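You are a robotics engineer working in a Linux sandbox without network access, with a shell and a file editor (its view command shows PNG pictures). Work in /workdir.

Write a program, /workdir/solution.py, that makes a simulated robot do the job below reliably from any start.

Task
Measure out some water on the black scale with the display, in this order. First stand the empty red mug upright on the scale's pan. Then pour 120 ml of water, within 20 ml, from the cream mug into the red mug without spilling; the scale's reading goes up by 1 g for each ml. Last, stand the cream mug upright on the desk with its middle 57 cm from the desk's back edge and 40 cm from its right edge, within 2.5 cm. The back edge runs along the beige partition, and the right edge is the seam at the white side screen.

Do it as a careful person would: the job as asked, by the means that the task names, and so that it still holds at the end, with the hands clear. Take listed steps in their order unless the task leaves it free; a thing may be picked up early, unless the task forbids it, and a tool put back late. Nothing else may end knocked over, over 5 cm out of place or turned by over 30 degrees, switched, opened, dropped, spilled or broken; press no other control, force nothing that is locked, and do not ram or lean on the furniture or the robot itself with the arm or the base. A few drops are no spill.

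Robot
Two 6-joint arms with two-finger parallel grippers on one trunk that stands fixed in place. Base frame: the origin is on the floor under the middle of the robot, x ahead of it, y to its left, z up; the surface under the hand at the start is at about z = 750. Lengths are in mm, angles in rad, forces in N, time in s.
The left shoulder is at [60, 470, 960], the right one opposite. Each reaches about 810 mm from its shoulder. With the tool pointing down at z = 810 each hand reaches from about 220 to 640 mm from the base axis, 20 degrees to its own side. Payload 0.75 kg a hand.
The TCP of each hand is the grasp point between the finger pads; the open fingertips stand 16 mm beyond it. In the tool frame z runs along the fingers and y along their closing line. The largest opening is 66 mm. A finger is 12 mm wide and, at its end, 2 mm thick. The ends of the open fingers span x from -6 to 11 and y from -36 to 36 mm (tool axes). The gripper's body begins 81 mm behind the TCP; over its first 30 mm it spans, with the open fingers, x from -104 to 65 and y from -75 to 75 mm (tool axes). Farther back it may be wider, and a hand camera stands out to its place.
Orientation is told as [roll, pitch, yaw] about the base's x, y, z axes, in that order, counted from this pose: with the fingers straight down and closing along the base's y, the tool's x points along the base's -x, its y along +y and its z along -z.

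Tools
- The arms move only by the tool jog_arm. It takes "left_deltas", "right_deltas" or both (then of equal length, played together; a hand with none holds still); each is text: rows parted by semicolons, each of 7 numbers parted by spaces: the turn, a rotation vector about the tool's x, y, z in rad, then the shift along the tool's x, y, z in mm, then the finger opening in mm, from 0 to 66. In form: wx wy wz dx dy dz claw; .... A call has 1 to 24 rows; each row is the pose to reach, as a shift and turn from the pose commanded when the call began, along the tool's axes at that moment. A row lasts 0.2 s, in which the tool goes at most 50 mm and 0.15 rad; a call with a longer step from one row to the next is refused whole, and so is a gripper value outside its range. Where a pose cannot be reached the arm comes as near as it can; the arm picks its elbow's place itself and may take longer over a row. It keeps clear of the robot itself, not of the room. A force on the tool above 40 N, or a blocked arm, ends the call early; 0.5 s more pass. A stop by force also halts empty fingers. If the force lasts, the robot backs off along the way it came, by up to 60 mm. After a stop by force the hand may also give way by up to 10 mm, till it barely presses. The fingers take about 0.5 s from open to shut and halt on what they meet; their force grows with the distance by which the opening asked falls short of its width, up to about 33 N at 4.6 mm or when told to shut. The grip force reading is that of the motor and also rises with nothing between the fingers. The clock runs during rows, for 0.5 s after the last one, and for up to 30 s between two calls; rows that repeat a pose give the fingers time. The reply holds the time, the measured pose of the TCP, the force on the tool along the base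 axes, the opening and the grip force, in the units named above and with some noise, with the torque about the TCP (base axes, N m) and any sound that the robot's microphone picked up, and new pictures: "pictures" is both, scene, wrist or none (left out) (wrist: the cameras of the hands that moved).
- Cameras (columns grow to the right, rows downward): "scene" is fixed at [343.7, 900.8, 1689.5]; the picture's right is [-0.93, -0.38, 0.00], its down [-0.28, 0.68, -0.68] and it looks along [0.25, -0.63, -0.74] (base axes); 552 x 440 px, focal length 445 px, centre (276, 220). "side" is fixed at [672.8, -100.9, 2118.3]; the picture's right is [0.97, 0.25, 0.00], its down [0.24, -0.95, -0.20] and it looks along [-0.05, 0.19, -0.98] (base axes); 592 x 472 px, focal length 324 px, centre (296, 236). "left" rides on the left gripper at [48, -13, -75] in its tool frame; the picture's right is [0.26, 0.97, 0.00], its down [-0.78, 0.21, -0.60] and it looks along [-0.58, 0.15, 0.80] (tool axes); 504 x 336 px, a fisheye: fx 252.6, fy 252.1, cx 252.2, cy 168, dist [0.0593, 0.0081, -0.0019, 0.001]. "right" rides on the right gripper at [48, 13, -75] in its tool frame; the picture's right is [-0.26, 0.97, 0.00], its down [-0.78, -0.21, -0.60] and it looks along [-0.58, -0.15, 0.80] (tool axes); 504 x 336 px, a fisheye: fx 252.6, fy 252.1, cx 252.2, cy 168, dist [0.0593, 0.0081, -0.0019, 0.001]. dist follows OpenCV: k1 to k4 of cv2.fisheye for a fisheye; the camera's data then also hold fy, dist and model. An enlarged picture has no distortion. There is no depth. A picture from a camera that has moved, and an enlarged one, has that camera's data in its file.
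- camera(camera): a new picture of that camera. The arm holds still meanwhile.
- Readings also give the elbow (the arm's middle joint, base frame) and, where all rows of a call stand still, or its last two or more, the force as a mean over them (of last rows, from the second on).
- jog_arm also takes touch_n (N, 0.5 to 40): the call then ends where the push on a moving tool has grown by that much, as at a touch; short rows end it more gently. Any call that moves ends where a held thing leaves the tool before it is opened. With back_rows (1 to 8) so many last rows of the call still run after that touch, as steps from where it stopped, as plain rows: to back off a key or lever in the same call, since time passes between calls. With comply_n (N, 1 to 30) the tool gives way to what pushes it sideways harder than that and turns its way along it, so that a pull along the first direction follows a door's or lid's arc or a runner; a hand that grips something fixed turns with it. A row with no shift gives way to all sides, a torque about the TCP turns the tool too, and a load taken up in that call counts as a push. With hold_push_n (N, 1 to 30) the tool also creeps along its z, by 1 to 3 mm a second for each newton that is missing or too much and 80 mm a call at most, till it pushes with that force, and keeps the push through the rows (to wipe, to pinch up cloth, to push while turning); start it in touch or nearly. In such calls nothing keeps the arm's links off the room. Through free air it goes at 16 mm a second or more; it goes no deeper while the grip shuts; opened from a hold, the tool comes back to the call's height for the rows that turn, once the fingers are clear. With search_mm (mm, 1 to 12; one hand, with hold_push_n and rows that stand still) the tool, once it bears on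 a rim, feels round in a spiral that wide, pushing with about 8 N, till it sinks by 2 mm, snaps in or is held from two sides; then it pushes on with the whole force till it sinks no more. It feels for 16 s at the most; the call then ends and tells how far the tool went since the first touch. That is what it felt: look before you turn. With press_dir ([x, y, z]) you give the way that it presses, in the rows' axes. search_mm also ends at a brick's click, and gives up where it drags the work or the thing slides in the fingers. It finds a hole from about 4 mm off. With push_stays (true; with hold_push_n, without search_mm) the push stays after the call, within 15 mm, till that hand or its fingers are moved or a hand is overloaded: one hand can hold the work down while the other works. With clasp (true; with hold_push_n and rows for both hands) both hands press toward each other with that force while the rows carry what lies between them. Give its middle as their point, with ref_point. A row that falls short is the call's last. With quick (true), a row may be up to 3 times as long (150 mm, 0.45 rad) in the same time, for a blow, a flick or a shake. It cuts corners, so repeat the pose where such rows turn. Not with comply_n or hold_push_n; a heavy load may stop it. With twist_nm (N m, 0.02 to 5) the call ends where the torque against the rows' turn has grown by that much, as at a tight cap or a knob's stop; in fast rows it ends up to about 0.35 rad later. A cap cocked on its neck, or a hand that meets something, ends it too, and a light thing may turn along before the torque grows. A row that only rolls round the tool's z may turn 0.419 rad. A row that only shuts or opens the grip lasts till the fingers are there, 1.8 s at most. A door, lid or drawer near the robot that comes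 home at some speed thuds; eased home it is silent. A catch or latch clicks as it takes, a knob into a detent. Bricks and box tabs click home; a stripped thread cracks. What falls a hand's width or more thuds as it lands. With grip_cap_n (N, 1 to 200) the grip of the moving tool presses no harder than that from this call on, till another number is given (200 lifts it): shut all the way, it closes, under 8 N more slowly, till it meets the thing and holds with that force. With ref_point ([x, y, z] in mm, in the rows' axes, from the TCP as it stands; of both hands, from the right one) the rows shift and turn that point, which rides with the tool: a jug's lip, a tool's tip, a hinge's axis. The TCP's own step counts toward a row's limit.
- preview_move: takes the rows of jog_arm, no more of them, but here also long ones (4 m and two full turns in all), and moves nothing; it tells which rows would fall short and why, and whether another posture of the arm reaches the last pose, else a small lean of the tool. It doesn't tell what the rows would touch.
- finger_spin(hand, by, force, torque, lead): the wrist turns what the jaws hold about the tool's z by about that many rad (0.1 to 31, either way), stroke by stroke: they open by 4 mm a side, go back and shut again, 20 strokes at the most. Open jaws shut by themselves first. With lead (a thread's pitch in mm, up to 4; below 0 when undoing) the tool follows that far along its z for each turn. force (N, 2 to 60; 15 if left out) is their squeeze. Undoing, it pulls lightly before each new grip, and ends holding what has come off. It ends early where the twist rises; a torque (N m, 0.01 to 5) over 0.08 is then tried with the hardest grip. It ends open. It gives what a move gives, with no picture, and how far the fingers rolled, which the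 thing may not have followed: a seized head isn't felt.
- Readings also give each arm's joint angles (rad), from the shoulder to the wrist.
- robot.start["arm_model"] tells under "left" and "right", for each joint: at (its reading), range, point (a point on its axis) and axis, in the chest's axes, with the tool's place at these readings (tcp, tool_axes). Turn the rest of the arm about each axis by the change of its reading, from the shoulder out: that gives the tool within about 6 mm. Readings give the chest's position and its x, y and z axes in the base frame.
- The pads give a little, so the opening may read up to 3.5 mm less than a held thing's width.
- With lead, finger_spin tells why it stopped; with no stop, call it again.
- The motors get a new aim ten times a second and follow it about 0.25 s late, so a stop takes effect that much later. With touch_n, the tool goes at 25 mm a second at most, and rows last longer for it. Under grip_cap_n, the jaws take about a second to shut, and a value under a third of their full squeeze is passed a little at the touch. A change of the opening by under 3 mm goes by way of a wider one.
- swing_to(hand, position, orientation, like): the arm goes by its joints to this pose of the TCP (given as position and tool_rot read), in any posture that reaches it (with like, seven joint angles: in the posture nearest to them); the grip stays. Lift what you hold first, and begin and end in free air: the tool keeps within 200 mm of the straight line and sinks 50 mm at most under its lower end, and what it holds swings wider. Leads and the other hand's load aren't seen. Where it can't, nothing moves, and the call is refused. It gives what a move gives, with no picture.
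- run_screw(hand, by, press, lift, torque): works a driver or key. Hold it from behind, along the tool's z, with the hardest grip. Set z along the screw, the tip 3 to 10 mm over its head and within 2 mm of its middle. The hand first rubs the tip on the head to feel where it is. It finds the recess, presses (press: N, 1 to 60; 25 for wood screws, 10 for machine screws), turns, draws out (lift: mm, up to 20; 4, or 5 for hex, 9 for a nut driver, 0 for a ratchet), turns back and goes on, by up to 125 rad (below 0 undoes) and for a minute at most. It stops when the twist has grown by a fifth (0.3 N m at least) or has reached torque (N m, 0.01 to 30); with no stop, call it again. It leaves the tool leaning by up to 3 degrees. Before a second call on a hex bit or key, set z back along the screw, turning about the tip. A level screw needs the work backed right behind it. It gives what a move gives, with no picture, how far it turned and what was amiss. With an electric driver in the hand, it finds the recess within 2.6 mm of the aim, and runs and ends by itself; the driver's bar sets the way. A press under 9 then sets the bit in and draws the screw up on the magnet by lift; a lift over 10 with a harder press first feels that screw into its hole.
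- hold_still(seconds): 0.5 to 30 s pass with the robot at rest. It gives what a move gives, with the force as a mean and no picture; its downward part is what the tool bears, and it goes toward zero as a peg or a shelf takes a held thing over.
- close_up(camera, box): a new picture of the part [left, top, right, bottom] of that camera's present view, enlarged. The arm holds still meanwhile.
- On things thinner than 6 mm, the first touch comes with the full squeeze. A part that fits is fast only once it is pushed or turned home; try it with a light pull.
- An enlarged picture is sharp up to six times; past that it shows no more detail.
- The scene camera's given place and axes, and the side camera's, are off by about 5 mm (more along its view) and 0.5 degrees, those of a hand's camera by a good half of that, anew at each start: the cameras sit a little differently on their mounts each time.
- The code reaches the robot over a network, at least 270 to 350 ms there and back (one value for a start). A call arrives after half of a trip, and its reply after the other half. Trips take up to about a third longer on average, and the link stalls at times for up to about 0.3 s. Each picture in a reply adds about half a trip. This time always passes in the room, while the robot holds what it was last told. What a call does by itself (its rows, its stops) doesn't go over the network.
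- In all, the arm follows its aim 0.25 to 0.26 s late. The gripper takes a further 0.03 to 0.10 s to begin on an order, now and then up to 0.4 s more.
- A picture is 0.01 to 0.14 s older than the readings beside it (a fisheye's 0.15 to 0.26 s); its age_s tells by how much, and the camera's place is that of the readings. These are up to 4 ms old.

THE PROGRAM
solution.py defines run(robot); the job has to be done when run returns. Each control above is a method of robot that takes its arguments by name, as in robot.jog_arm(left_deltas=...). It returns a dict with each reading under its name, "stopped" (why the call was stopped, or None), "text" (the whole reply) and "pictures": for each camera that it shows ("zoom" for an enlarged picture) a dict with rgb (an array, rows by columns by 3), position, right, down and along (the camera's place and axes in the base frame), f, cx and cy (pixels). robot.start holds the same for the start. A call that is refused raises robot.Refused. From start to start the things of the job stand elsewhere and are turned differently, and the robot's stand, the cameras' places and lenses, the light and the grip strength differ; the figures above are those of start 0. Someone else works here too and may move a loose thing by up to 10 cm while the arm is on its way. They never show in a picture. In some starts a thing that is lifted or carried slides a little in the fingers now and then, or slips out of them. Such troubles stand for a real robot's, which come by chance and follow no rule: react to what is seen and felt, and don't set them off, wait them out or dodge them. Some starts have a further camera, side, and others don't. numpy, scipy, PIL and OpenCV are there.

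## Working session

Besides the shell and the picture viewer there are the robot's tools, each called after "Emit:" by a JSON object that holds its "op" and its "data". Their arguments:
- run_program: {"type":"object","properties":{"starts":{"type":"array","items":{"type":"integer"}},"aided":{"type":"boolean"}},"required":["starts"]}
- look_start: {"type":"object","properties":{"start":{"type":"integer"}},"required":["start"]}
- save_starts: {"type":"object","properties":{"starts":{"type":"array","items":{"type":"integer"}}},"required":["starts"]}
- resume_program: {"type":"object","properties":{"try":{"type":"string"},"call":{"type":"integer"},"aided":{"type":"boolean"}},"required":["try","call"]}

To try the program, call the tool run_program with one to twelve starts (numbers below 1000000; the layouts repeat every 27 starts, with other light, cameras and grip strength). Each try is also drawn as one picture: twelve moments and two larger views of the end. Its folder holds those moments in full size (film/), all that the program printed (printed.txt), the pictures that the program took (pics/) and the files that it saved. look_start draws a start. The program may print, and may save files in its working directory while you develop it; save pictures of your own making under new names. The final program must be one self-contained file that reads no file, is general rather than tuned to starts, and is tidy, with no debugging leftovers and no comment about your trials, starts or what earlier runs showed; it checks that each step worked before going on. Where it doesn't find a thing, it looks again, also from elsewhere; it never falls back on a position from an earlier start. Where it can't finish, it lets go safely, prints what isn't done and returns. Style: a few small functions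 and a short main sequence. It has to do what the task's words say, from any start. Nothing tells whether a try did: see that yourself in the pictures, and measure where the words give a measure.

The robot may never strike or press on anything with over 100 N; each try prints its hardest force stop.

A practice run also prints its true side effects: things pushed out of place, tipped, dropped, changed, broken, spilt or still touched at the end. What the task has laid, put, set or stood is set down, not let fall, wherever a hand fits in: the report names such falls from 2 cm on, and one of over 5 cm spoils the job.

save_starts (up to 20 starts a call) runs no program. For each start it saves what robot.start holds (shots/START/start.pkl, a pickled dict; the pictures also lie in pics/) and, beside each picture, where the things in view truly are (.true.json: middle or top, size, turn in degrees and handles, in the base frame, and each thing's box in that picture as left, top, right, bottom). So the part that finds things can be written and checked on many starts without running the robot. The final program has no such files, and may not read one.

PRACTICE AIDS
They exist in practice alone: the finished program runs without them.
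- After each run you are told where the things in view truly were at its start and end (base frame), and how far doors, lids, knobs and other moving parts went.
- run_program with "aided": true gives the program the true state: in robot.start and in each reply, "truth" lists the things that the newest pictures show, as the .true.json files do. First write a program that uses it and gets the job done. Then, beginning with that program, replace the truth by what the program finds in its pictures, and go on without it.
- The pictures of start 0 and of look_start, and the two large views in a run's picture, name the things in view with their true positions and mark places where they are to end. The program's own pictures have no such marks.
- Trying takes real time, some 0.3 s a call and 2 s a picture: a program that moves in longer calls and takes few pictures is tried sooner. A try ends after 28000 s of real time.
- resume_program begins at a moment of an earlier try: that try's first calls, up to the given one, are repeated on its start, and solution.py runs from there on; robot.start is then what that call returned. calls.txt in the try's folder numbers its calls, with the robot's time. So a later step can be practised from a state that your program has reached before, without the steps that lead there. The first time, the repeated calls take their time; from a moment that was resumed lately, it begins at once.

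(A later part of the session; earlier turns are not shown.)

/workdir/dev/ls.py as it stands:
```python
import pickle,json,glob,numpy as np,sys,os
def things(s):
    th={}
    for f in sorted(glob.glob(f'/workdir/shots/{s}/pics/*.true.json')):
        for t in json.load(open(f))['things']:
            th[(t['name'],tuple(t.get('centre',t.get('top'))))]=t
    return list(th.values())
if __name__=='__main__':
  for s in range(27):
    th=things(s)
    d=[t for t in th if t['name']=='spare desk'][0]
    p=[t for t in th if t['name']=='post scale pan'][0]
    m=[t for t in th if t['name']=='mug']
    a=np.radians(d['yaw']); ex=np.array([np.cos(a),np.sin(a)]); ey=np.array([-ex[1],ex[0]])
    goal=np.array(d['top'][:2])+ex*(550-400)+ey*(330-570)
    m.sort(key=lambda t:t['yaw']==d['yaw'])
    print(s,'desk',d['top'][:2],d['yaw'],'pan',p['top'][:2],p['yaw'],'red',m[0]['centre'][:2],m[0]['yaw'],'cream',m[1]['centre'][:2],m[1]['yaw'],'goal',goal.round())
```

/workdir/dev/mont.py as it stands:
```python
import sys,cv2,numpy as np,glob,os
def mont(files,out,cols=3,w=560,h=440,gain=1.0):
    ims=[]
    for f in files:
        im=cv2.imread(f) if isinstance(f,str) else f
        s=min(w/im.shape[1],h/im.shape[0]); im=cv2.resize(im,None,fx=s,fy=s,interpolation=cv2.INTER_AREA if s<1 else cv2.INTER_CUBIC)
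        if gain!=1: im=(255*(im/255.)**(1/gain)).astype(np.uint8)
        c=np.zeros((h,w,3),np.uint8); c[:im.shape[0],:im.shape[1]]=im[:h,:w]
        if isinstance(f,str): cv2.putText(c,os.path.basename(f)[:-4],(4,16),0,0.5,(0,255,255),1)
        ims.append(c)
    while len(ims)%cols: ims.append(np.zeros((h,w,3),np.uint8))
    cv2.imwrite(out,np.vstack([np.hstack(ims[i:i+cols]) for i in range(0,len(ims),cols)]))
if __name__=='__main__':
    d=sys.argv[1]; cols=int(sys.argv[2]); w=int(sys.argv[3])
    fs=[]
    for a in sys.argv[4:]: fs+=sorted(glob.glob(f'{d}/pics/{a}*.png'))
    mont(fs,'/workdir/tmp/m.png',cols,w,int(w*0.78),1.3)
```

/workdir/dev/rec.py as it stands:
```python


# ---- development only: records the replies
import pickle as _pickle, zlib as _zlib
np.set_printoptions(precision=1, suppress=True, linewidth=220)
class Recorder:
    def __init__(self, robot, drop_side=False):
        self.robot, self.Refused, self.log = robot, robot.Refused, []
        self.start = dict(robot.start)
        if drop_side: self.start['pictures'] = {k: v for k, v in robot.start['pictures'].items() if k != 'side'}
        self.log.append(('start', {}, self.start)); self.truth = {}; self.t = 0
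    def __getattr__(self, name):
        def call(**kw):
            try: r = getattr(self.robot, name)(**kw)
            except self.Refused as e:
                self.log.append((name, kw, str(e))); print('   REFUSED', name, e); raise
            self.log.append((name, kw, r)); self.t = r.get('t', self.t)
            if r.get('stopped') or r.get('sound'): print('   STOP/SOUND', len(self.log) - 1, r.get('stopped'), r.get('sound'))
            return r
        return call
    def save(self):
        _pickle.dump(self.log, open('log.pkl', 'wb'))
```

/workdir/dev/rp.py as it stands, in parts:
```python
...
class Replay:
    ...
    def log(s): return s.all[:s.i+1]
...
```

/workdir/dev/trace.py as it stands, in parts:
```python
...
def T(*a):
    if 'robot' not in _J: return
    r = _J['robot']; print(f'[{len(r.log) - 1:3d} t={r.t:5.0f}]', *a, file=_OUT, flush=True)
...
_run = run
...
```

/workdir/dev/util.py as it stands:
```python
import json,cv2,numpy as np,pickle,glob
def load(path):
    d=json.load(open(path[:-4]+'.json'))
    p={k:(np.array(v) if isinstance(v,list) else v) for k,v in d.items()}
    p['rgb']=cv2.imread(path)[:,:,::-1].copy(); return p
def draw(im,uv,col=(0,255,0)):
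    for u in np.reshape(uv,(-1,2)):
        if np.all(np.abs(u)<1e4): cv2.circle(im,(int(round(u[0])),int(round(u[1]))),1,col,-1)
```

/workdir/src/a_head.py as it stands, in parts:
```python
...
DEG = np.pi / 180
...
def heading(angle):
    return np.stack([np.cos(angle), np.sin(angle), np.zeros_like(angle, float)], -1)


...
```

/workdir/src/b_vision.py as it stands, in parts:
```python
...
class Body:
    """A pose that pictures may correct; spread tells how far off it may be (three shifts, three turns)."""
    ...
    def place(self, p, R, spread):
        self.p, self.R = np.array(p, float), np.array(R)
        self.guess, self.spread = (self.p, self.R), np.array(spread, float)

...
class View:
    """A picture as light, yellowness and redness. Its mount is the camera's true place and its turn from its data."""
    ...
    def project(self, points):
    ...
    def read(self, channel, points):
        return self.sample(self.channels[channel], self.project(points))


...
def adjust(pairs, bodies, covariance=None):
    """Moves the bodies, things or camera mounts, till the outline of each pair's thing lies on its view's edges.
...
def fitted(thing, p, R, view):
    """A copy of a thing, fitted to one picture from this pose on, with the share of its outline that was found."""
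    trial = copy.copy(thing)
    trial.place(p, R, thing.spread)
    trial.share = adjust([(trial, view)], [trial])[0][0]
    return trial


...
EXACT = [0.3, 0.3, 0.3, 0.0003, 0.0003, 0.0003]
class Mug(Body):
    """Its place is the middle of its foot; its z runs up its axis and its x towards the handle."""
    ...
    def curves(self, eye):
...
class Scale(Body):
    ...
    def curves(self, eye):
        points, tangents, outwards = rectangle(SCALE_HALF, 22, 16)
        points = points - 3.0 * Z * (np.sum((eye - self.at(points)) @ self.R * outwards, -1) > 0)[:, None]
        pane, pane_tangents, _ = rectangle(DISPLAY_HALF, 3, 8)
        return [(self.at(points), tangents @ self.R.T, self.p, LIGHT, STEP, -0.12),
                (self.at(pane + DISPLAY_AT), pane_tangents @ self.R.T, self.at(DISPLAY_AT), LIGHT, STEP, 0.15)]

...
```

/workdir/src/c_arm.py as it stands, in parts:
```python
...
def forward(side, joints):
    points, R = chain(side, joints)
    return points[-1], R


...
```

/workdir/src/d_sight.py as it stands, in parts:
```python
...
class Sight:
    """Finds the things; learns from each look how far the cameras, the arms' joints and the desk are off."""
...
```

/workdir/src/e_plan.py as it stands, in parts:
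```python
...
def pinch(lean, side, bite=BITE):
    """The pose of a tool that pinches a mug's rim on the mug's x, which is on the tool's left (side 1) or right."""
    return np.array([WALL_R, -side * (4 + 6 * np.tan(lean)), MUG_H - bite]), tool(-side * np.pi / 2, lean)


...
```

```bash
cd /workdir; python - <<'E'
import glob,re
n=0;tot=0
for d in sorted(glob.glob('runs/02[5-9]*')+glob.glob('runs/03*')):
    try: L=open(d+'/trace.txt').read().split('\n')
    except: continue
    holds=[]
    for l in L:
        if not l.startswith('['): continue
        t=int(l[7:12])
        if ' TAKE ' in l: holds.append([l.split('TAKE')[1].split()[0][0]+l.split('lean')[1].split()[0],None,[]])
        if ' lifted ' in l and holds: holds[-1][1]=t
        m=re.search(r'hold r\d+ bite(-?\d+) lean(-?\d+).*?gap ([\d.]+)',l)
        if m and holds and holds[-1][1]: holds[-1][2].append((t-holds[-1][1],int(m.group(1)),int(m.group(2))))
        if 'left the tool' in l and holds and holds[-1][1]: holds[-1][2].append((t-holds[-1][1],-99,0))
    for h in holds:
        tot+=1
        b=[x[1] for x in h[2]]
        if b and (min(b)<6 or min([0]+[y-x for x,y in zip(b,b[1:])])<-7): n+=1; print(d[5:],h[0],' '.join(f'{t}s:{x}' for t,x,le in h[2][:7]))
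print(n,tot)
E
cd dev; timeout 300 python rp.py 032_start81 40 >/dev/null 2>&1; cp ../tmp/m.png /tmp/a.png; timeout 300 python rp.py 032_start97 40 46 > /dev/null 2>&1; python -c "
import cv2,numpy as np
a=cv2.imread('/tmp/a.png');b=cv2.imread('/workdir/tmp/m.png');print(a.shape,b.shape)
b=np.vstack([b[:a.shape[0],:a.shape[1]],np.hstack([b[:a.shape[0],a.shape[1]:],b[a.shape[0]:,:a.shape[1]//2]])])
cv2.imwrite('/tmp/q.png',np.vstack([a,b]))"
```

```text
026_start1 c45 3s:10 20s:9 41s:7 53s:7 64s:4 80s:-9
026_start1 c45 3s:9 20s:9 41s:7 51s:8 62s:4 77s:4 88s:4
027_start7 c45 3s:9 10s:9 19s:7 28s:8 37s:7 49s:3
027_start7 c45 2s:9 10s:9 19s:9 28s:-1 37s:-1 48s:-1
028_start12 c45 2s:9 26s:-8 36s:-11
028_start12 c45 3s:10 26s:-1 35s:0
028_start12 c38 2s:16 7s:-99
028_start12 c30 3s:13 26s:3 35s:3
028_start12 c30 2s:19 8s:-99
028_start12 c45 2s:2 26s:5 34s:-99
028_start7 c38 2s:6 7s:-99
029_start10 r0 2s:21 11s:12
029_start3 c0 3s:19 23s:-4
029_start3 c0 2s:-8
030_start11 r0 3s:6 18s:0 25s:0
030_start18 r0 3s:22 10s:8
030_start4 r15 2s:22 11s:9
030_start4 c38 3s:20 21s:12 44s:10 53s:11 61s:11 73s:6 90s:6
030_start5 r0 3s:20 11s:12
030_start5 c0 2s:-2
031_start55 c45 3s:10 19s:8 40s:6 48s:6 59s:4 73s:4 83s:5
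031_start56 r45 3s:-1
032_start102 r0 2s:24 11s:-3 19s:2
032_start90 c30 2s:0
032_start90 c30 2s:22 9s:-15 16s:-99
032_start95 c15 2s:-6
032_start95 c15 1s:-13 10s:-99
032_start95 c0 2s:21 22s:10 42s:11 53s:11 68s:11 79s:10 111s:10
28 201
(465, 1240, 3) (930, 1860, 3)
```

View /tmp/q.png

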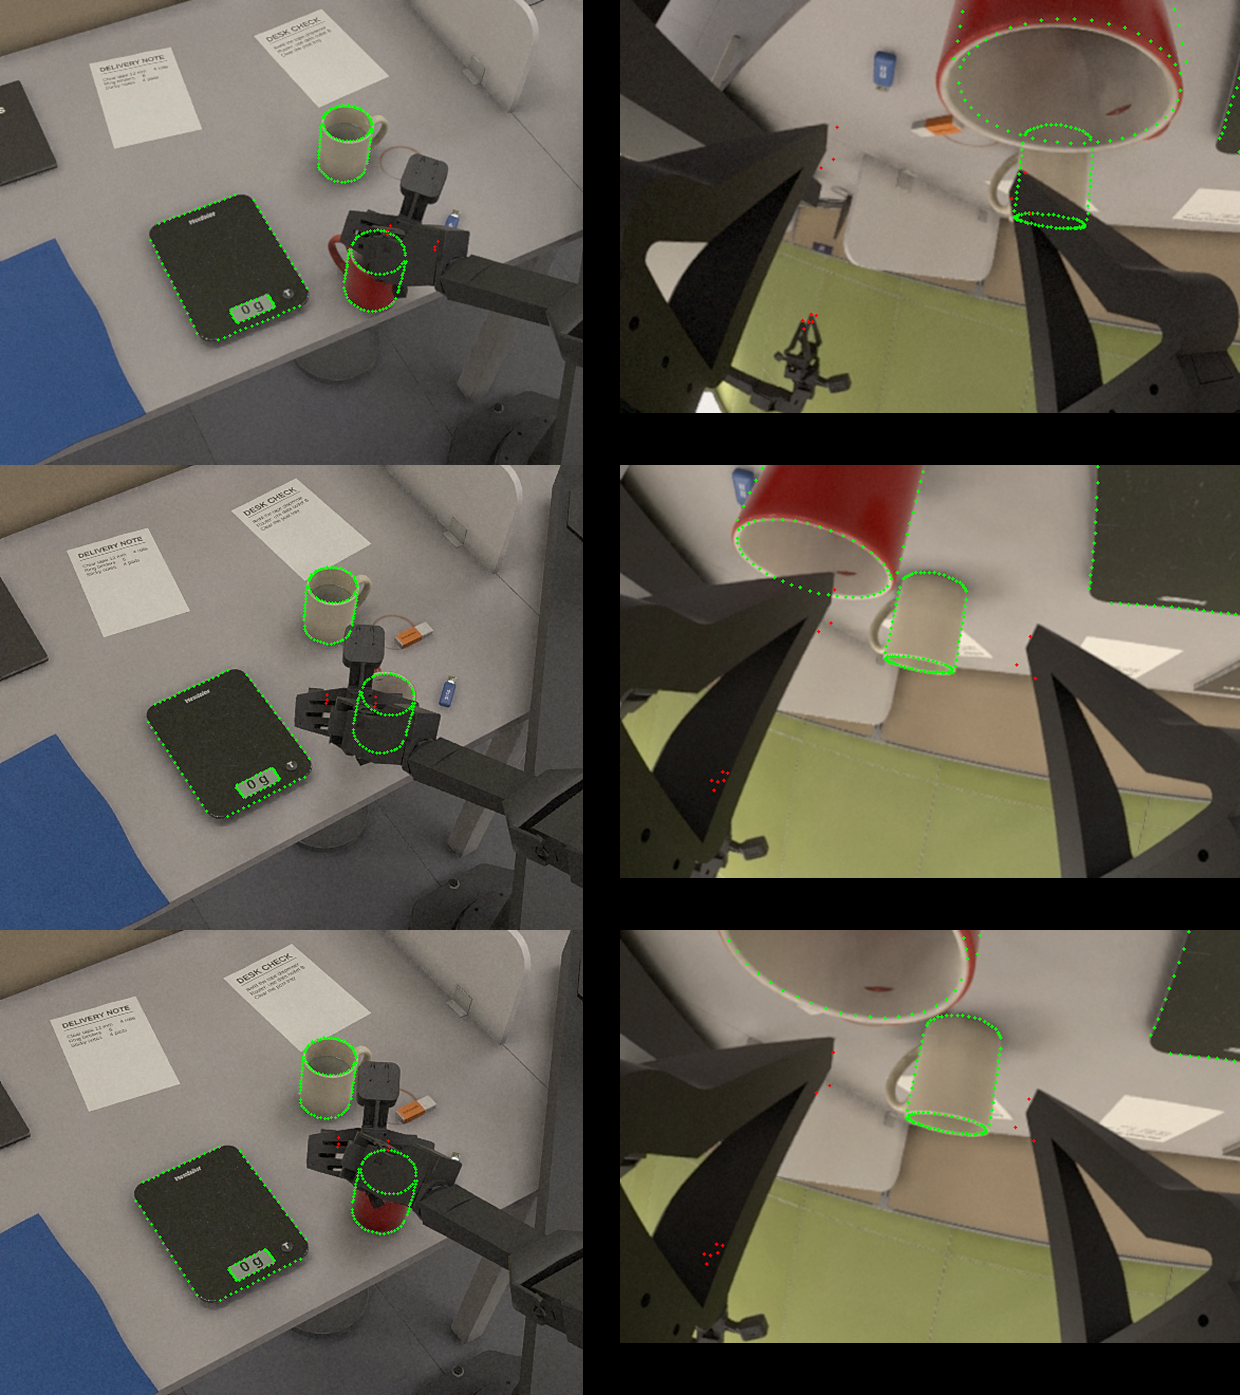

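```bash
cd /workdir/dev; cat > /tmp/sh.py <<'E'
import sys; sys.argv=['rp.py']+sys.argv[1:]
__name__='x'; exec(open('/workdir/dev/rp.py').read())
want=set()
_tr=Sight.track
def tr(s,thing,views):
    if thing is not s.scale and _J['robot'].i>33 and any(v.camera in s.arms for v in views):
        out=[]
        for v in views:
            t=fitted(thing,thing.p,thing.R,v)
            pts=np.concatenate([c[0] for c in t.curves(v.mount.p)]); vis=np.isfinite(v.read(0,pts)).mean()
            t2=copy.copy(thing); t2.place(thing.p,thing.R,thing.spread); v2=copy.copy(v); v2.mount=Body(v.mount.p,v.mount.R,[3,3,3,.03,.03,.03])
            sh=adjust([(t2,v2)],[t2,v2.mount])[0][0]
            out.append(f'{v.camera} {t.share:.2f} vis {vis:.2f} d{(t.p-thing.p)[:2].round()} loose {sh:.2f}')
        print(_J['robot'].i,thing.name,*out,sep=' | ')
        if _J['robot'].i>int(os.environ.get('N',60)): raise Done
    return _tr(s,thing,views)
Sight.track=tr
robot=_J['robot']=Replay(run_dir+'/log.pkl')
try: _run(robot)
except Done: pass
E
for r in 032_start81 032_start97 032_start90; do echo $r; python /tmp/sh.py $r 2>&1 | grep red; done; grep -v "display\|find_" ../runs/032_start90/trace.txt | sed -n '/TAKE red/,$p' | cut -c1-200 | grep -v "^.\{14\}settle" | awk 'NR<14 || NR>24' | head -60
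```

```text
032_start81
40 | red mug | scene 0.39 vis 1.00 d[-0.  0.] loose 0.41 | left 0.19 vis 0.59 d[-3. -3.] loose 0.58
45 | red mug | scene 0.72 vis 1.00 d[-0.  0.] loose 0.86 | left 0.65 vis 0.90 d[ 1. -2.] loose 0.75
52 | red mug | scene 0.40 vis 1.00 d[0. 0.] loose 0.40 | left 0.23 vis 0.59 d[-4. -4.] loose 0.58
57 | red mug | scene 0.77 vis 1.00 d[-0. -0.] loose 0.89 | left 0.65 vis 0.90 d[-0. -2.] loose 0.70
64 | red mug | scene 0.43 vis 1.00 d[0. 0.] loose 0.40 | left 0.23 vis 0.59 d[-4. -3.] loose 0.57
032_start97
40 | red mug | scene 0.09 vis 1.00 d[-4. -5.] loose 0.10 | left 0.05 vis 0.20 d[-13.  13.] loose 0.05
46 | red mug | scene 0.28 vis 1.00 d[ 0. -3.] loose 0.32 | left 0.27 vis 0.31 d[1. 0.] loose 0.27
51 | red mug | scene 0.76 vis 1.00 d[ 0. -3.] loose 0.91 | left 0.68 vis 0.92 d[-2. -5.] loose 0.77
58 | red mug | scene 0.27 vis 1.00 d[-0. -0.] loose 0.27 | left 0.26 vis 0.28 d[1. 2.] loose 0.25
63 | red mug | scene 0.77 vis 1.00 d[0. 0.] loose 0.89 | left 0.73 vis 0.94 d[-1. -2.] loose 0.77
032_start90
39 | red mug | scene 0.43 vis 1.00 d[ 0. -1.] loose 0.43 | left 0.19 vis 0.40 d[ 8. -0.] loose 0.30
44 | red mug | scene 0.72 vis 1.00 d[-0. -0.] loose 0.76 | left 0.80 vis 1.00 d[ 1. -4.] loose 0.83
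50 | red mug | scene 0.45 vis 1.00 d[ 0. -0.] loose 0.45 | left 0.20 vis 0.38 d[ 5. -1.] loose 0.31
55 | red mug | scene 0.72 vis 1.00 d[0. 0.] loose 0.77 | left 0.77 vis 1.00 d[ 1. -3.] loose 0.83
61 | red mug | scene 0.45 vis 1.00 d[ 0. -0.] loose 0.48 | left 0.22 vis 0.36 d[ 4. -0.] loose 0.30
[106 t=  246] TAKE red left [425.2  20.2 823. ] lean 45 facing -20 grip-handle -105
[110 t=  256] lifted [ 0.1  0.3 33.5] M 1.07
[113 t=  258] look sc le | scale lesc [11 -4 -1]| red mug scle [8 1 0] h-13 tilt 9.3/9 hold r34 bite13 lean-35 roll8 gap 7.6 raw 12| cream mug sc [ 7 -4  1] h-0 | play l [-0.1  0.2 -0.  -0.1 -0.1  0. 
[113 t=  258] route [[420, -18, 787], [591, 74, 787], [591, 74, 787]]
[117 t=  265] look sc le | scale sc [10 -4 -1]| red mug scle [9 2 4] h-13 tilt 0.5/0 hold r34 bite14 lean-35 roll7 gap 7.6 raw 16| cream mug sc [ 8 -4  1] h-0 | play l [-0.2 -0.  -0.2  0.3 -0.2  0.2]
[117 t=  265] SET red mug [590.9  74.2 767.5] handle 160
[126 t=  281] look sc le | scale sc [10 -4 -1]| red mug  [8 2 0] h-13| cream mug sc [ 8 -4  1] h-0 | play l [0. 0. 0. 0. 0. 0.]
[131 t=  291] look sc le | scale lesc [10 -4 -1]| red mug scle [10 -5  0] h-3| cream mug lesc [ 6 -3  1] h-5 | play l [-0.   0.   0.  -0.1  0.  -0. ]
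[133 t=  296] look sc | scale sc [10 -4 -1]| red mug sc [ 9 -5  0] h-3| cream mug sc [ 8 -5  1] h-0
[134 t=  296] look sc | scale sc [10 -4 -1]| red mug sc [ 9 -5  0] h-3| cream mug sc [ 8 -5  1] h-0
[139 t=  310] look sc ri | scale risc [11 -5 -1]| red mug risc [ 9 -4  0] h-3| cream mug risc [ 7 -5  1] h-0 | play r [-0.   0.1  0.   0.4 -0.   0. ]
[139 t=  310] TAKE cream right [424.2 -93.4 823.1] lean 15 facing 55 grip-handle -89
[143 t=  320] lifted [-2.  -1.9 34.2] M 1.16
[196 t=  433] look sc le | scale lesc [10 -4 -1]| red mug scle [ 9 -5  0] h-3| cream mug scle [ 6 -3  1] h-4 | play l [ 0.   0.   0.  -0.   0.  -0.1]
[203 t=  451] look sc le | scale sc [10 -4 -1]| red mug sc [ 9 -5  0] h-3| cream mug  [ 6 -3  1] h-4 | play l [0. 0. 0. 0. 0. 0.]
[208 t=  461] look sc le | scale lesc [10 -4 -1]| red mug scle [ 9 -5  0] h-3| cream mug scle [ 8 -4  1] h1 | play l [ 0.   0.   0.  -0.   0.  -0.1]
[215 t=  479] look sc le | scale sc [10 -4 -1]| red mug sc [ 9 -5  0] h-3| cream mug  [ 8 -4  1] h1 | play l [0. 0. 0. 0. 0. 0.]
[220 t=  490] look sc le | scale lesc [10 -4 -1]| red mug scle [ 9 -5  0] h-3| cream mug scle [ 8 -4  1] h1 | play l [ 0.  0.  0. -0.  0. -0.]
[221 t=  495] !!! Mishap the cream mug does not stay where it is seen
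[222 t=  495] look sc | scale sc [10 -4 -1]| red mug sc [ 9 -5  0] h-3| cream mug sc [ 8 -4  1] h1
[228 t=  508] look sc le | scale sc [10 -4 -1]| red mug sc [ 9 -5  0] h-3| cream mug lesc [ 9 -4  1] h6 | play l [-0.1  0.1  0.1 -0.1 -0.1  0.1]
[228 t=  508] TAKE cream left [354.2 -35.7 823.1] lean 45 facing -100 grip-handle -60
[232 t=  518] lifted [-0.1  2.  31.1] M 1.23
[235 t=  520] look sc le | scale sc [10 -4 -1]| red mug sc [ 9 -5  0] h-3| cream mug scle [ 10 -10  -9] h14 tilt 1.9/6 hold r33 bite9 lean46 roll-5 gap 8.4 raw 4 | play l [-0.4  0.3  0.4  0.4  0.2  0.
[235 t=  520] !!! Mishap the cream mug is sliding out of the fingers
[236 t=  523] SET cream mug [386.3 -39.1 750. ] handle -116
[246 t=  546] look sc | scale sc [10 -4 -1]| red mug sc [ 9 -5  0] h-3| cream mug sc [ 7 -4  1] h-1
[252 t=  560] look sc le | scale sc [10 -4 -1]| red mug sc [ 9 -5  0] h-3| cream mug scle [ 9 -5  1] h4 | play l [-0.1  0.1  0.   0.1 -0.1  0.1]
[252 t=  560] TAKE cream left [348.6 -36.  823.1] lean 45 facing -111 grip-handle -60
[256 t=  570] lifted [ 1.1  0.8 30.7] M 1.26
[259 t=  572] look sc le | scale sc [10 -4 -1]| red mug sc [ 9 -5  0] h-3| cream mug scle [10 -6  0] h15 tilt 6.3/7 hold r33 bite13 lean38 roll6 gap 8.2 raw 13 | play l [-0.1  0.1 -0.1  0.3 -0.4  0. ]
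[259 t=  572] route [[378, -49, 787], [482, 59, 787], [482, 59, 787]]
[267 t=  590] look sc le ri | scale lerisc [10 -4 -1]| red mug risc [ 9 -3  0] h-7| cream mug scleri [16 -3  0] h17 tilt 4.4/4 hold r36 bite13 lean33 roll2 gap 7.6 raw 12 | play l [-0.1  0.2 -0.2  0.3
[276 t=  602] WEIGH 300
[282 t=  611] look sc le ri | scale risc [10 -5 -1]| red mug scri [ 9 -4  1] h-2| cream mug leri [15 -2  0] h21 tilt 34.9/36 hold r37 bite12 lean29 roll1 gap 6.7 raw 11 | play l [ 0.2  0.1 -0.1  0.1 -
[288 t=  619] look sc le ri | scale risc [11 -5 -1]| red mug scri [ 9 -4  1] h-2| cream mug scleri [16 -2 -1] h20 tilt 33.7/35 hold r36 bite10 lean30 roll2 gap 6.7 raw 9 | play l [ 0.1  0.2 -0.2  0.3 
[288 t=  619] BURST 48.0 67.0
[294 t=  630] look sc le ri | scale scri [10 -4 -1]| red mug scri [ 9 -2  1] h-7| cream mug leri [14 -3 -1] h22 tilt 45.9/47 hold r36 bite11 lean29 roll3 gap 6.5 raw 9 | play l [ 0.2  0.1 -0.1  0.4 -0
[294 t=  630] reached 66.0
[300 t=  638] WEIGH 405
[306 t=  645] look sc le ri | scale scri [10 -5 -1]| red mug scri [ 9 -2  1] h-7| cream mug leri [14 -2 -2] h21 tilt 45.5/46 hold r36 bite10 lean28 roll3 gap 6.5 raw 9 | play l [ 0.2  0.  -0.1  0.2  0
[306 t=  645] BURST 66.0 68.6
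[312 t=  654] look sc le ri | scale scri [10 -5 -1]| red mug scri [ 9 -2  1] h-7| cream mug leri [16 -3 -2] h24 tilt 44.6/46 hold r34 bite10 lean29 roll5 gap 6.3 raw 9 | play l [ 0.2  0.1 -0.1  0.5 -0
[312 t=  654] reached 64.8
[318 t=  663] WEIGH 414
[322 t=  684] !!! Mishap the left hand cannot set the cream mug down at [498. -59. 750.]
[323 t=  685] route [[481, 58, 787], [387, -40, 787], [387, -40, 770]]
[327 t=  697] SET cream mug [386.7 -39.7 750.1] handle -126
[337 t=  720] look sc | scale sc [10 -4 -1]| red mug sc [ 9 -4  1] h-7| cream mug sc [ 7 -3  1] h0
[342 t=  730] look sc ri | scale risc [11 -5 -1]| red mug risc [ 9 -5  1] h-2| cream mug risc [ 7 -2  1] h-5 | play r [ 0.  -0.   0.   0.3  0.   0.2]
[342 t=  730] TAKE cream right [424.9 -37.  823.1] lean 30 facing 79 grip-handle 156
[346 t=  741] lifted [ 0.9  0.3 36.1] M 1.16
[349 t=  743] look sc ri | scale sc [11 -5 -1]| red mug risc [ 9 -5  1] h-2| cream mug scri [ 8 -7 -2] h5 tilt 6.3/7 hold r35 bite0 lean24 roll-1 gap 5.2 raw -0 | play r [ 0.1 -0.   0.1  0.3 -0.2  0.6
[349 t=  743] !!! Mishap the cream mug is sliding out of the fingers
[350 t=  745] SET cream mug [395.7 -22.4 750. ] handle -155
[359 t=  767] look sc | scale sc [10 -4 -1]| red mug sc [ 9 -3  1] h-7| cream mug sc [ 7 -2  1] h-3
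[364 t=  778] look sc ri | scale sc [10 -5 -1]| red mug scri [ 9 -5  1] h-2| cream mug risc [ 7 -2  1] h-3 | play r [-0.  -0.  -0.   0.1  0.1  0.1]
[364 t=  778] TAKE cream right [419.  -51.2 823. ] lean 30 facing 25 grip-handle 111
[368 t=  788] lifted [-0.2 -2.5 32.7] M 1.12
[371 t=  790] look sc ri | scale sc [10 -5 -1]| red mug sc [ 9 -3  1] h-7| cream mug scri [ 6 -6 -5] h0 tilt 3.5/5 hold r35 bite22 lean26 roll9 gap 7.6 raw 20 | play r [ 0.   0.3  0.  -0.5  0.5 -0.3]
```

```bash
cd /workdir/dev; cat > /tmp/g.py <<'E'
import sys; sys.path.insert(0,'/workdir/dev')
from replay import *
log=pickle.load(open('/workdir/runs/032_start81/log.pkl','rb')); st=log[0][2]
for side in ('left',):
  pic=st['pictures'][side]; j=np.delete(st[side+'_joint angles'],2); p0,R0=forward(side,j)
  for lean in (0,15,30,38,45):
    for sd in (1,-1):
        out=[]
        for up,back in ((60,0),(60,30),(60,60),(60,90),(45,60),(45,90),(80,100)):
            p,R=pinch(lean*DEG,sd); f=heading(np.array(-sd*np.pi/2)); p=p+[0,0,750+up]-back*f
            v=View(pic,np.ones(3),Body(p+R@R0.T@(pic['position']-p0),R@R0.T,EXACT)); m=Mug('red mug',.3)
            pts=np.concatenate([c[0] for c in m.curves(v.mount.p)]); px=v.project(pts)
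            ok=(px>8).all(1)&(px<[496,328]).all(1); out.append(f'{up},{back}: {ok.mean():.2f} y{px[:,1].min():.0f}-{px[:,1].max():.0f}')
        print(lean,sd,' | '.join(out))
E
python /tmp/g.py
```

```text
0 1 60,0: 0.75 y1-150 | 60,30: 1.00 y39-190 | 60,60: 1.00 y74-221 | 60,90: 1.00 y106-245 | 45,60: 1.00 y80-238 | 45,90: 1.00 y113-261 | 80,100: 1.00 y107-233
0 -1 60,0: 1.00 y27-177 | 60,30: 1.00 y62-212 | 60,60: 1.00 y95-239 | 60,90: 1.00 y124-260 | 45,60: 1.00 y101-256 | 45,90: 1.00 y132-276 | 80,100: 1.00 y124-247
15 1 60,0: 0.48 y-46-125 | 60,30: 0.86 y-5-160 | 60,60: 1.00 y32-185 | 60,90: 1.00 y64-205 | 45,60: 1.00 y39-203 | 45,90: 1.00 y73-222 | 80,100: 1.00 y63-191
15 -1 60,0: 0.76 y-17-154 | 60,30: 1.00 y21-183 | 60,60: 1.00 y54-204 | 60,90: 1.00 y84-221 | 45,60: 1.00 y63-222 | 45,90: 1.00 y93-237 | 80,100: 1.00 y81-207
30 1 60,0: 0.35 y-100-100 | 60,30: 0.68 y-53-129 | 60,60: 0.83 y-13-151 | 60,90: 1.00 y20-166 | 45,60: 0.88 y-4-170 | 45,90: 1.00 y31-183 | 80,100: 1.00 y17-151
30 -1 60,0: 0.62 y-63-133 | 60,30: 0.78 y-22-155 | 60,60: 1.00 y13-172 | 60,90: 1.00 y42-184 | 45,60: 1.00 y24-190 | 45,90: 1.00 y54-201 | 80,100: 1.00 y37-168
38 1 60,0: 0.32 y-132-87 | 60,30: 0.61 y-81-114 | 60,60: 0.73 y-39-132 | 60,90: 0.85 y-5-146 | 45,60: 0.78 y-28-152 | 45,90: 0.98 y7-163 | 80,100: 0.83 y-9-129
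38 -1 60,0: 0.60 y-90-123 | 60,30: 0.73 y-47-141 | 60,60: 0.83 y-10-155 | 60,90: 1.00 y20-165 | 45,60: 0.92 y2-174 | 45,90: 1.00 y33-182 | 80,100: 1.00 y13-147
45 1 60,0: 0.28 y-163-76 | 60,30: 0.58 y-108-100 | 60,60: 0.68 y-63-116 | 60,90: 0.77 y-27-128 | 45,60: 0.73 y-50-137 | 45,90: 0.83 y-14-146 | 80,100: 0.73 y-33-110
45 -1 60,0: 0.57 y-115-115 | 60,30: 0.67 y-69-130 | 60,60: 0.76 y-31-141 | 60,90: 0.88 y-1-149 | 45,60: 0.80 y-17-161 | 45,90: 1.00 y13-166 | 80,100: 0.82 y-9-130
```

```bash
cd /workdir; python - <<'E'
import glob,re,numpy as np
rows=[]
for d in sorted(glob.glob('runs/02[6-9]*')+glob.glob('runs/03*')):
    try: L=open(d+'/trace.txt').read().split('\n')
    except: continue
    tare=None; seq=[]; lean=None; err=None
    for l in L:
        t=l[14:].strip()
        if t.startswith('TAKE cream'): lean=t.split('lean')[1].split()[0]
        m=re.search(r'cream.*tilt ([\d.]+)/(\d+) hold',t)
        if m: err=float(m.group(1))-int(m.group(2))
        if t.startswith('BURST'): seq.append([float(t.split()[2]),err])
        if t.startswith('reached'): seq[-1]+= [float(t.split()[1]),err]
        if t.startswith('WEIGH'):
            w=int(t.split()[1])
            if tare is None: tare=w
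            elif seq and len(seq[-1])==4: seq[-1].append(w-tare)
    seq=[s for s in seq if len(s)==5]
    if seq: print(d[5:].replace('_start',':'),'L%d'%(int(d.split('start')[1])%27),'l'+lean,' | '.join(f'{a:.1f} r{r:.1f} e{e2:+.0f} →{p} ({r-48-p/5.8:+.1f})' for a,e1,r,e2,p in seq))
E
```

```text
026:1 L1 l45 67.0 r61.8 e-1 →89 (-1.5) | 67.1 r66.2 e-1 →107 (-0.2) | 68.4 r68.8 e-1 →123 (-0.4)
026:16 L16 l45 67.0 r69.5 e-1 →111 (+2.4)
026:2 L2 l45 67.0 r68.5 e+0 →107 (+2.1) | 70.8 r70.6 e+0 →129 (+0.4)
026:22 L22 l38 67.0 r66.2 e-2 →104 (+0.3) | 69.0 r68.4 e-1 →124 (-1.0)
026:27 L0 l45 67.0 r66.7 e-1 →108 (+0.1)
026:6 L6 l30 67.0 r67.0 e-1 →107 (+0.6) | 69.2 r69.3 e-1 →126 (-0.4)Traceback (most recent call last):
  File "<stdin>", line 12, in <module>
IndexError: list index out of range
```

```bash
cd /workdir; cat > dev/pours.py <<'E'
import glob,re,sys,numpy as np
for d in sorted(sum((glob.glob(f'/workdir/runs/{a}_*') for a in sys.argv[1:]),[])):
    try: L=open(d+'/trace.txt').read().split('\n')
    except: continue
    tare=None; seq=[]; lean=None; err=None
    for l in L:
        t=l[14:].strip()
        if t.startswith('TAKE cream') and not seq: lean=t.split('lean')[1].split()[0]
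        m=re.search(r'cream.*tilt ([\d.]+)/(\d+) hold',t)
        if m: err=float(m.group(1))-int(m.group(2))
        if t.startswith('BURST'): seq.append([float(t.split()[2]),err])
        if t.startswith('reached'): seq[-1]+= [float(t.split()[1]),err]
        if t.startswith('WEIGH'):
            w=int(t.split()[1])
            if tare is None: tare=w
            elif seq and len(seq[-1])==4: seq[-1].append(w-tare)
    seq=[s for s in seq if len(s)==5]
    if seq: print(d.split('/')[-1].replace('_start',':'),'l'+lean,'|'.join(f'{a:.1f} r{r:.1f} e{e2:+.0f} {p} ({r-48-p/5.8:+.1f})' for a,e1,r,e2,p in seq))
E
python dev/pours.py 029 030 031 032
```

```text
029:10 l15 67.0 r67.2 e-1 105 (+1.1)|69.8 r69.9 e-1 125 (+0.3)
029:12 l38 67.0 r67.2 e-1 107 (+0.8)|69.4 r70.1 e-0 128 (+0.0)
029:13 l15 67.0 r67.2 e-1 105 (+1.1)|69.7 r69.8 e-2 128 (-0.3)
029:15 l15 67.0 r67.8 e+0 102 (+2.2)|70.9 r70.8 e-0 128 (+0.7)
029:17 l15 67.0 r66.1 e-2 106 (-0.2)|68.6 r68.5 e-1 127 (-1.4)
029:3 l0 67.0 r66.7 e-2 107 (+0.3)|68.9 r68.8 e-1 124 (-0.6)
029:7 l30 67.0 r66.4 e-1 106 (+0.1)|68.8 r64.9 e-1 112 (-2.4)
029:8 l15 67.0 r67.0 e-0 100 (+1.8)|70.4 r70.4 e+0 123 (+1.2)
030:11 l0 67.0 r66.7 e-2 106 (+0.4)|69.1 r69.0 e-2 125 (-0.6)
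030:14 l15 67.0 r66.4 e-2 108 (-0.2)
030:18 l30 67.0 r67.1 e-1 109 (+0.3)
030:19 l45 67.0 r66.2 e-1 106 (-0.1)|68.6 r70.0 e+0 126 (+0.3)
030:20 l15 67.0 r65.7 e+0 95 (+1.3)|70.0 r69.6 e-1 123 (+0.4)
030:21 l38 67.0 r67.5 e-1 107 (+1.1)|69.7 r69.9 e-0 127 (+0.0)
030:23 l15 67.0 r66.4 e-1 102 (+0.8)|69.5 r70.7 e+0 125 (+1.1)
030:4 l38 67.0 r66.6 e-4 28 (+13.8)|82.5 r83.9 e+1 89 (+20.6)|89.3 r86.6 e-1 102 (+21.0)|89.7 r91.6 e+2 107 (+25.2)|93.8 r94.5 e+9 107 (+28.1)|96.8 r90.7 e+2 123 (+21.5)
030:5 l0 67.0 r66.4 e-1 103 (+0.6)|69.3 r69.2 e-1 124 (-0.2)
030:9 l45 67.0 r67.8 e-1 113 (+0.3)
031:4 l38 67.0 r64.9 e-2 87 (+1.9)|70.6 r71.4 e-1 133 (+0.5)
031:54 l45 67.0 r68.1 e-1 109 (+1.3)
031:55 l45 67.0 r64.8 e-2 104 (-1.1)|67.6 r68.2 e-1 122 (-0.8)
031:56 l45 67.0 r66.8 e-1 109 (+0.0)
031:60 l30 67.0 r65.9 e-1 104 (-0.0)|68.7 r68.6 e-1 123 (-0.6)
031:63 l45 67.0 r67.3 e-2 110 (+0.3)
031:66 l38 67.0 r66.9 e-2 110 (-0.1)
031:70 l45 67.0 r67.4 e-2 108 (+0.8)
031:76 l38 67.0 r67.2 e-2 107 (+0.8)|69.5 r69.8 e-1 130 (-0.6)
031:79 l0 67.0 r67.1 e-2 113 (-0.4)
031:80 l30 67.0 r67.7 e-1 108 (+1.1)
032:100 l45 67.0 r70.1 e+0 107 (+3.7)|72.3 r72.9 e-0 139 (+0.9)
032:102 l38 67.0 r68.1 e-0 104 (+2.2)|70.8 r70.5 e-1 133 (-0.4)
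032:78 l15 67.0 r65.7 e-1 104 (-0.2)|68.4 r67.4 e-1 119 (-1.1)
032:82 l38 67.0 r66.9 e-1 108 (+0.3)
032:83 l45 67.0 r64.8 e-1 92 (+0.9)|69.6 r69.4 e-1 124 (+0.0)
032:85 l38 67.0 r66.0 e-2 105 (-0.1)|68.6 r69.0 e-1 124 (-0.4)
032:87 l30 67.0 r66.8 e-2 115 (-1.0)
032:90 l45 67.0 r66.0 e-1 105 (-0.1)|68.6 r64.8 e-1 114 (-2.9)
032:93 l38 67.0 r66.6 e+1 106 (+0.3)|69.0 r69.6 e+1 123 (+0.4)
032:95 l0 67.0 r66.2 e-1 106 (-0.1)|68.7 r68.5 e-2 124 (-0.9)
```

```bash
cd /workdir; grep " look \|SET" runs/032_start85/trace.txt | cut -c1-110 | tail -18; cd dev; N=$(grep " look " ../runs/032_start85/trace.txt | tail -1 | cut -c2-4); cat > /tmp/q.py <<'E'
import sys; sys.path.insert(0,'/workdir/dev')
from replay import *
log=pickle.load(open('/workdir/runs/032_start85/log.pkl','rb'))
ims=[cv2.resize(r['pictures']['zoom']['rgb'][:,:,::-1],(620,440)) for n,k,r in log if n=='close_up' and k['camera']=='scene'][-3:]
cv2.imwrite('/tmp/q.png',np.hstack(ims))
E
python /tmp/q.py
```

```text
[ 47 t=   96] look sc le | scale lesc [3 1 0]| red mug le [17 -1 -1] h-1 tilt 1.1/0 hold r39 bite21 lean-14 ro
[ 51 t=  104] look sc le | scale  [3 1 0]| red mug le [5 4 3] h-1 tilt 0.4/1 hold r39 bite21 lean-14 roll0 gap
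[ 51 t=  104] SET red mug [540.1 321.5 767.9] handle 180
[ 60 t=  120] look sc le | scale  [3 1 0]| red mug lesc [4 1 0] h-2| cream mug sc [ 4 -1  1] h-0 | play l [ 0.
[ 61 t=  120] look sc | scale  [3 1 0]| red mug  [4 1 0] h-2| cream mug sc [ 4 -2  1] h-0
[ 66 t=  132] look sc le | scale scle [4 1 0]| red mug scle [ 4 -1  0] h3| cream mug lesc [ 4 -1  1] h-0 | pla
[ 72 t=  147] look sc le | scale sc [3 1 0]| red mug sc [ 4 -1  0] h3| cream mug le [10 -2  1] h0 | play l [ 0
[ 80 t=  162] look sc le | scale sc [3 1 0]| red mug sc [ 4 -1  0] h3| cream mug le [17 -4  0] h15 tilt 12.7/1
[ 88 t=  179] look sc le ri | scale risc [3 1 0]| red mug risc [4 1 0] h-2| cream mug le [16  7 -1] h16 tilt 0
[101 t=  199] look sc le ri | scale scri [4 1 0]| red mug risc [4 1 0] h-2| cream mug leri [11  7 -2] h15 tilt
[107 t=  209] look sc le ri | scale scri [3 1 0]| red mug scri [3 2 0] h-2| cream mug scle [ 8  3 -1] h13 tilt
[120 t=  226] look sc le ri | scale scri [3 1 0]| red mug scri [4 1 1] h-2| cream mug leri [ 9  5 -1] h15 tilt
[126 t=  236] look sc le ri | scale scri [3 1 0]| red mug scri [3 2 1] h-2| cream mug scleri [7 4 0] h15 tilt 
[140 t=  265] look sc le | scale sc [3 1 0]| red mug lesc [ 4 -1  1] h3| cream mug le [13  4  0] h17 tilt 5.1/
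[140 t=  265] SET cream mug [428.1 158.1 749.9] handle -20
[149 t=  282] look sc le | scale sc [4 1 0]| red mug lesc [ 4 -1  0] h3| cream mug  [12  7  0] h19 | play l [ 
[154 t=  292] look sc le | scale lesc [4 1 0]| red mug scle [ 4 -1  0] h3| cream mug le [6 1 0] h4 | play l [-
[156 t=  297] look sc | scale  [4 1 0]| red mug  [ 4 -1  0] h3| cream mug sc [ 5 -1  0] h-1
```

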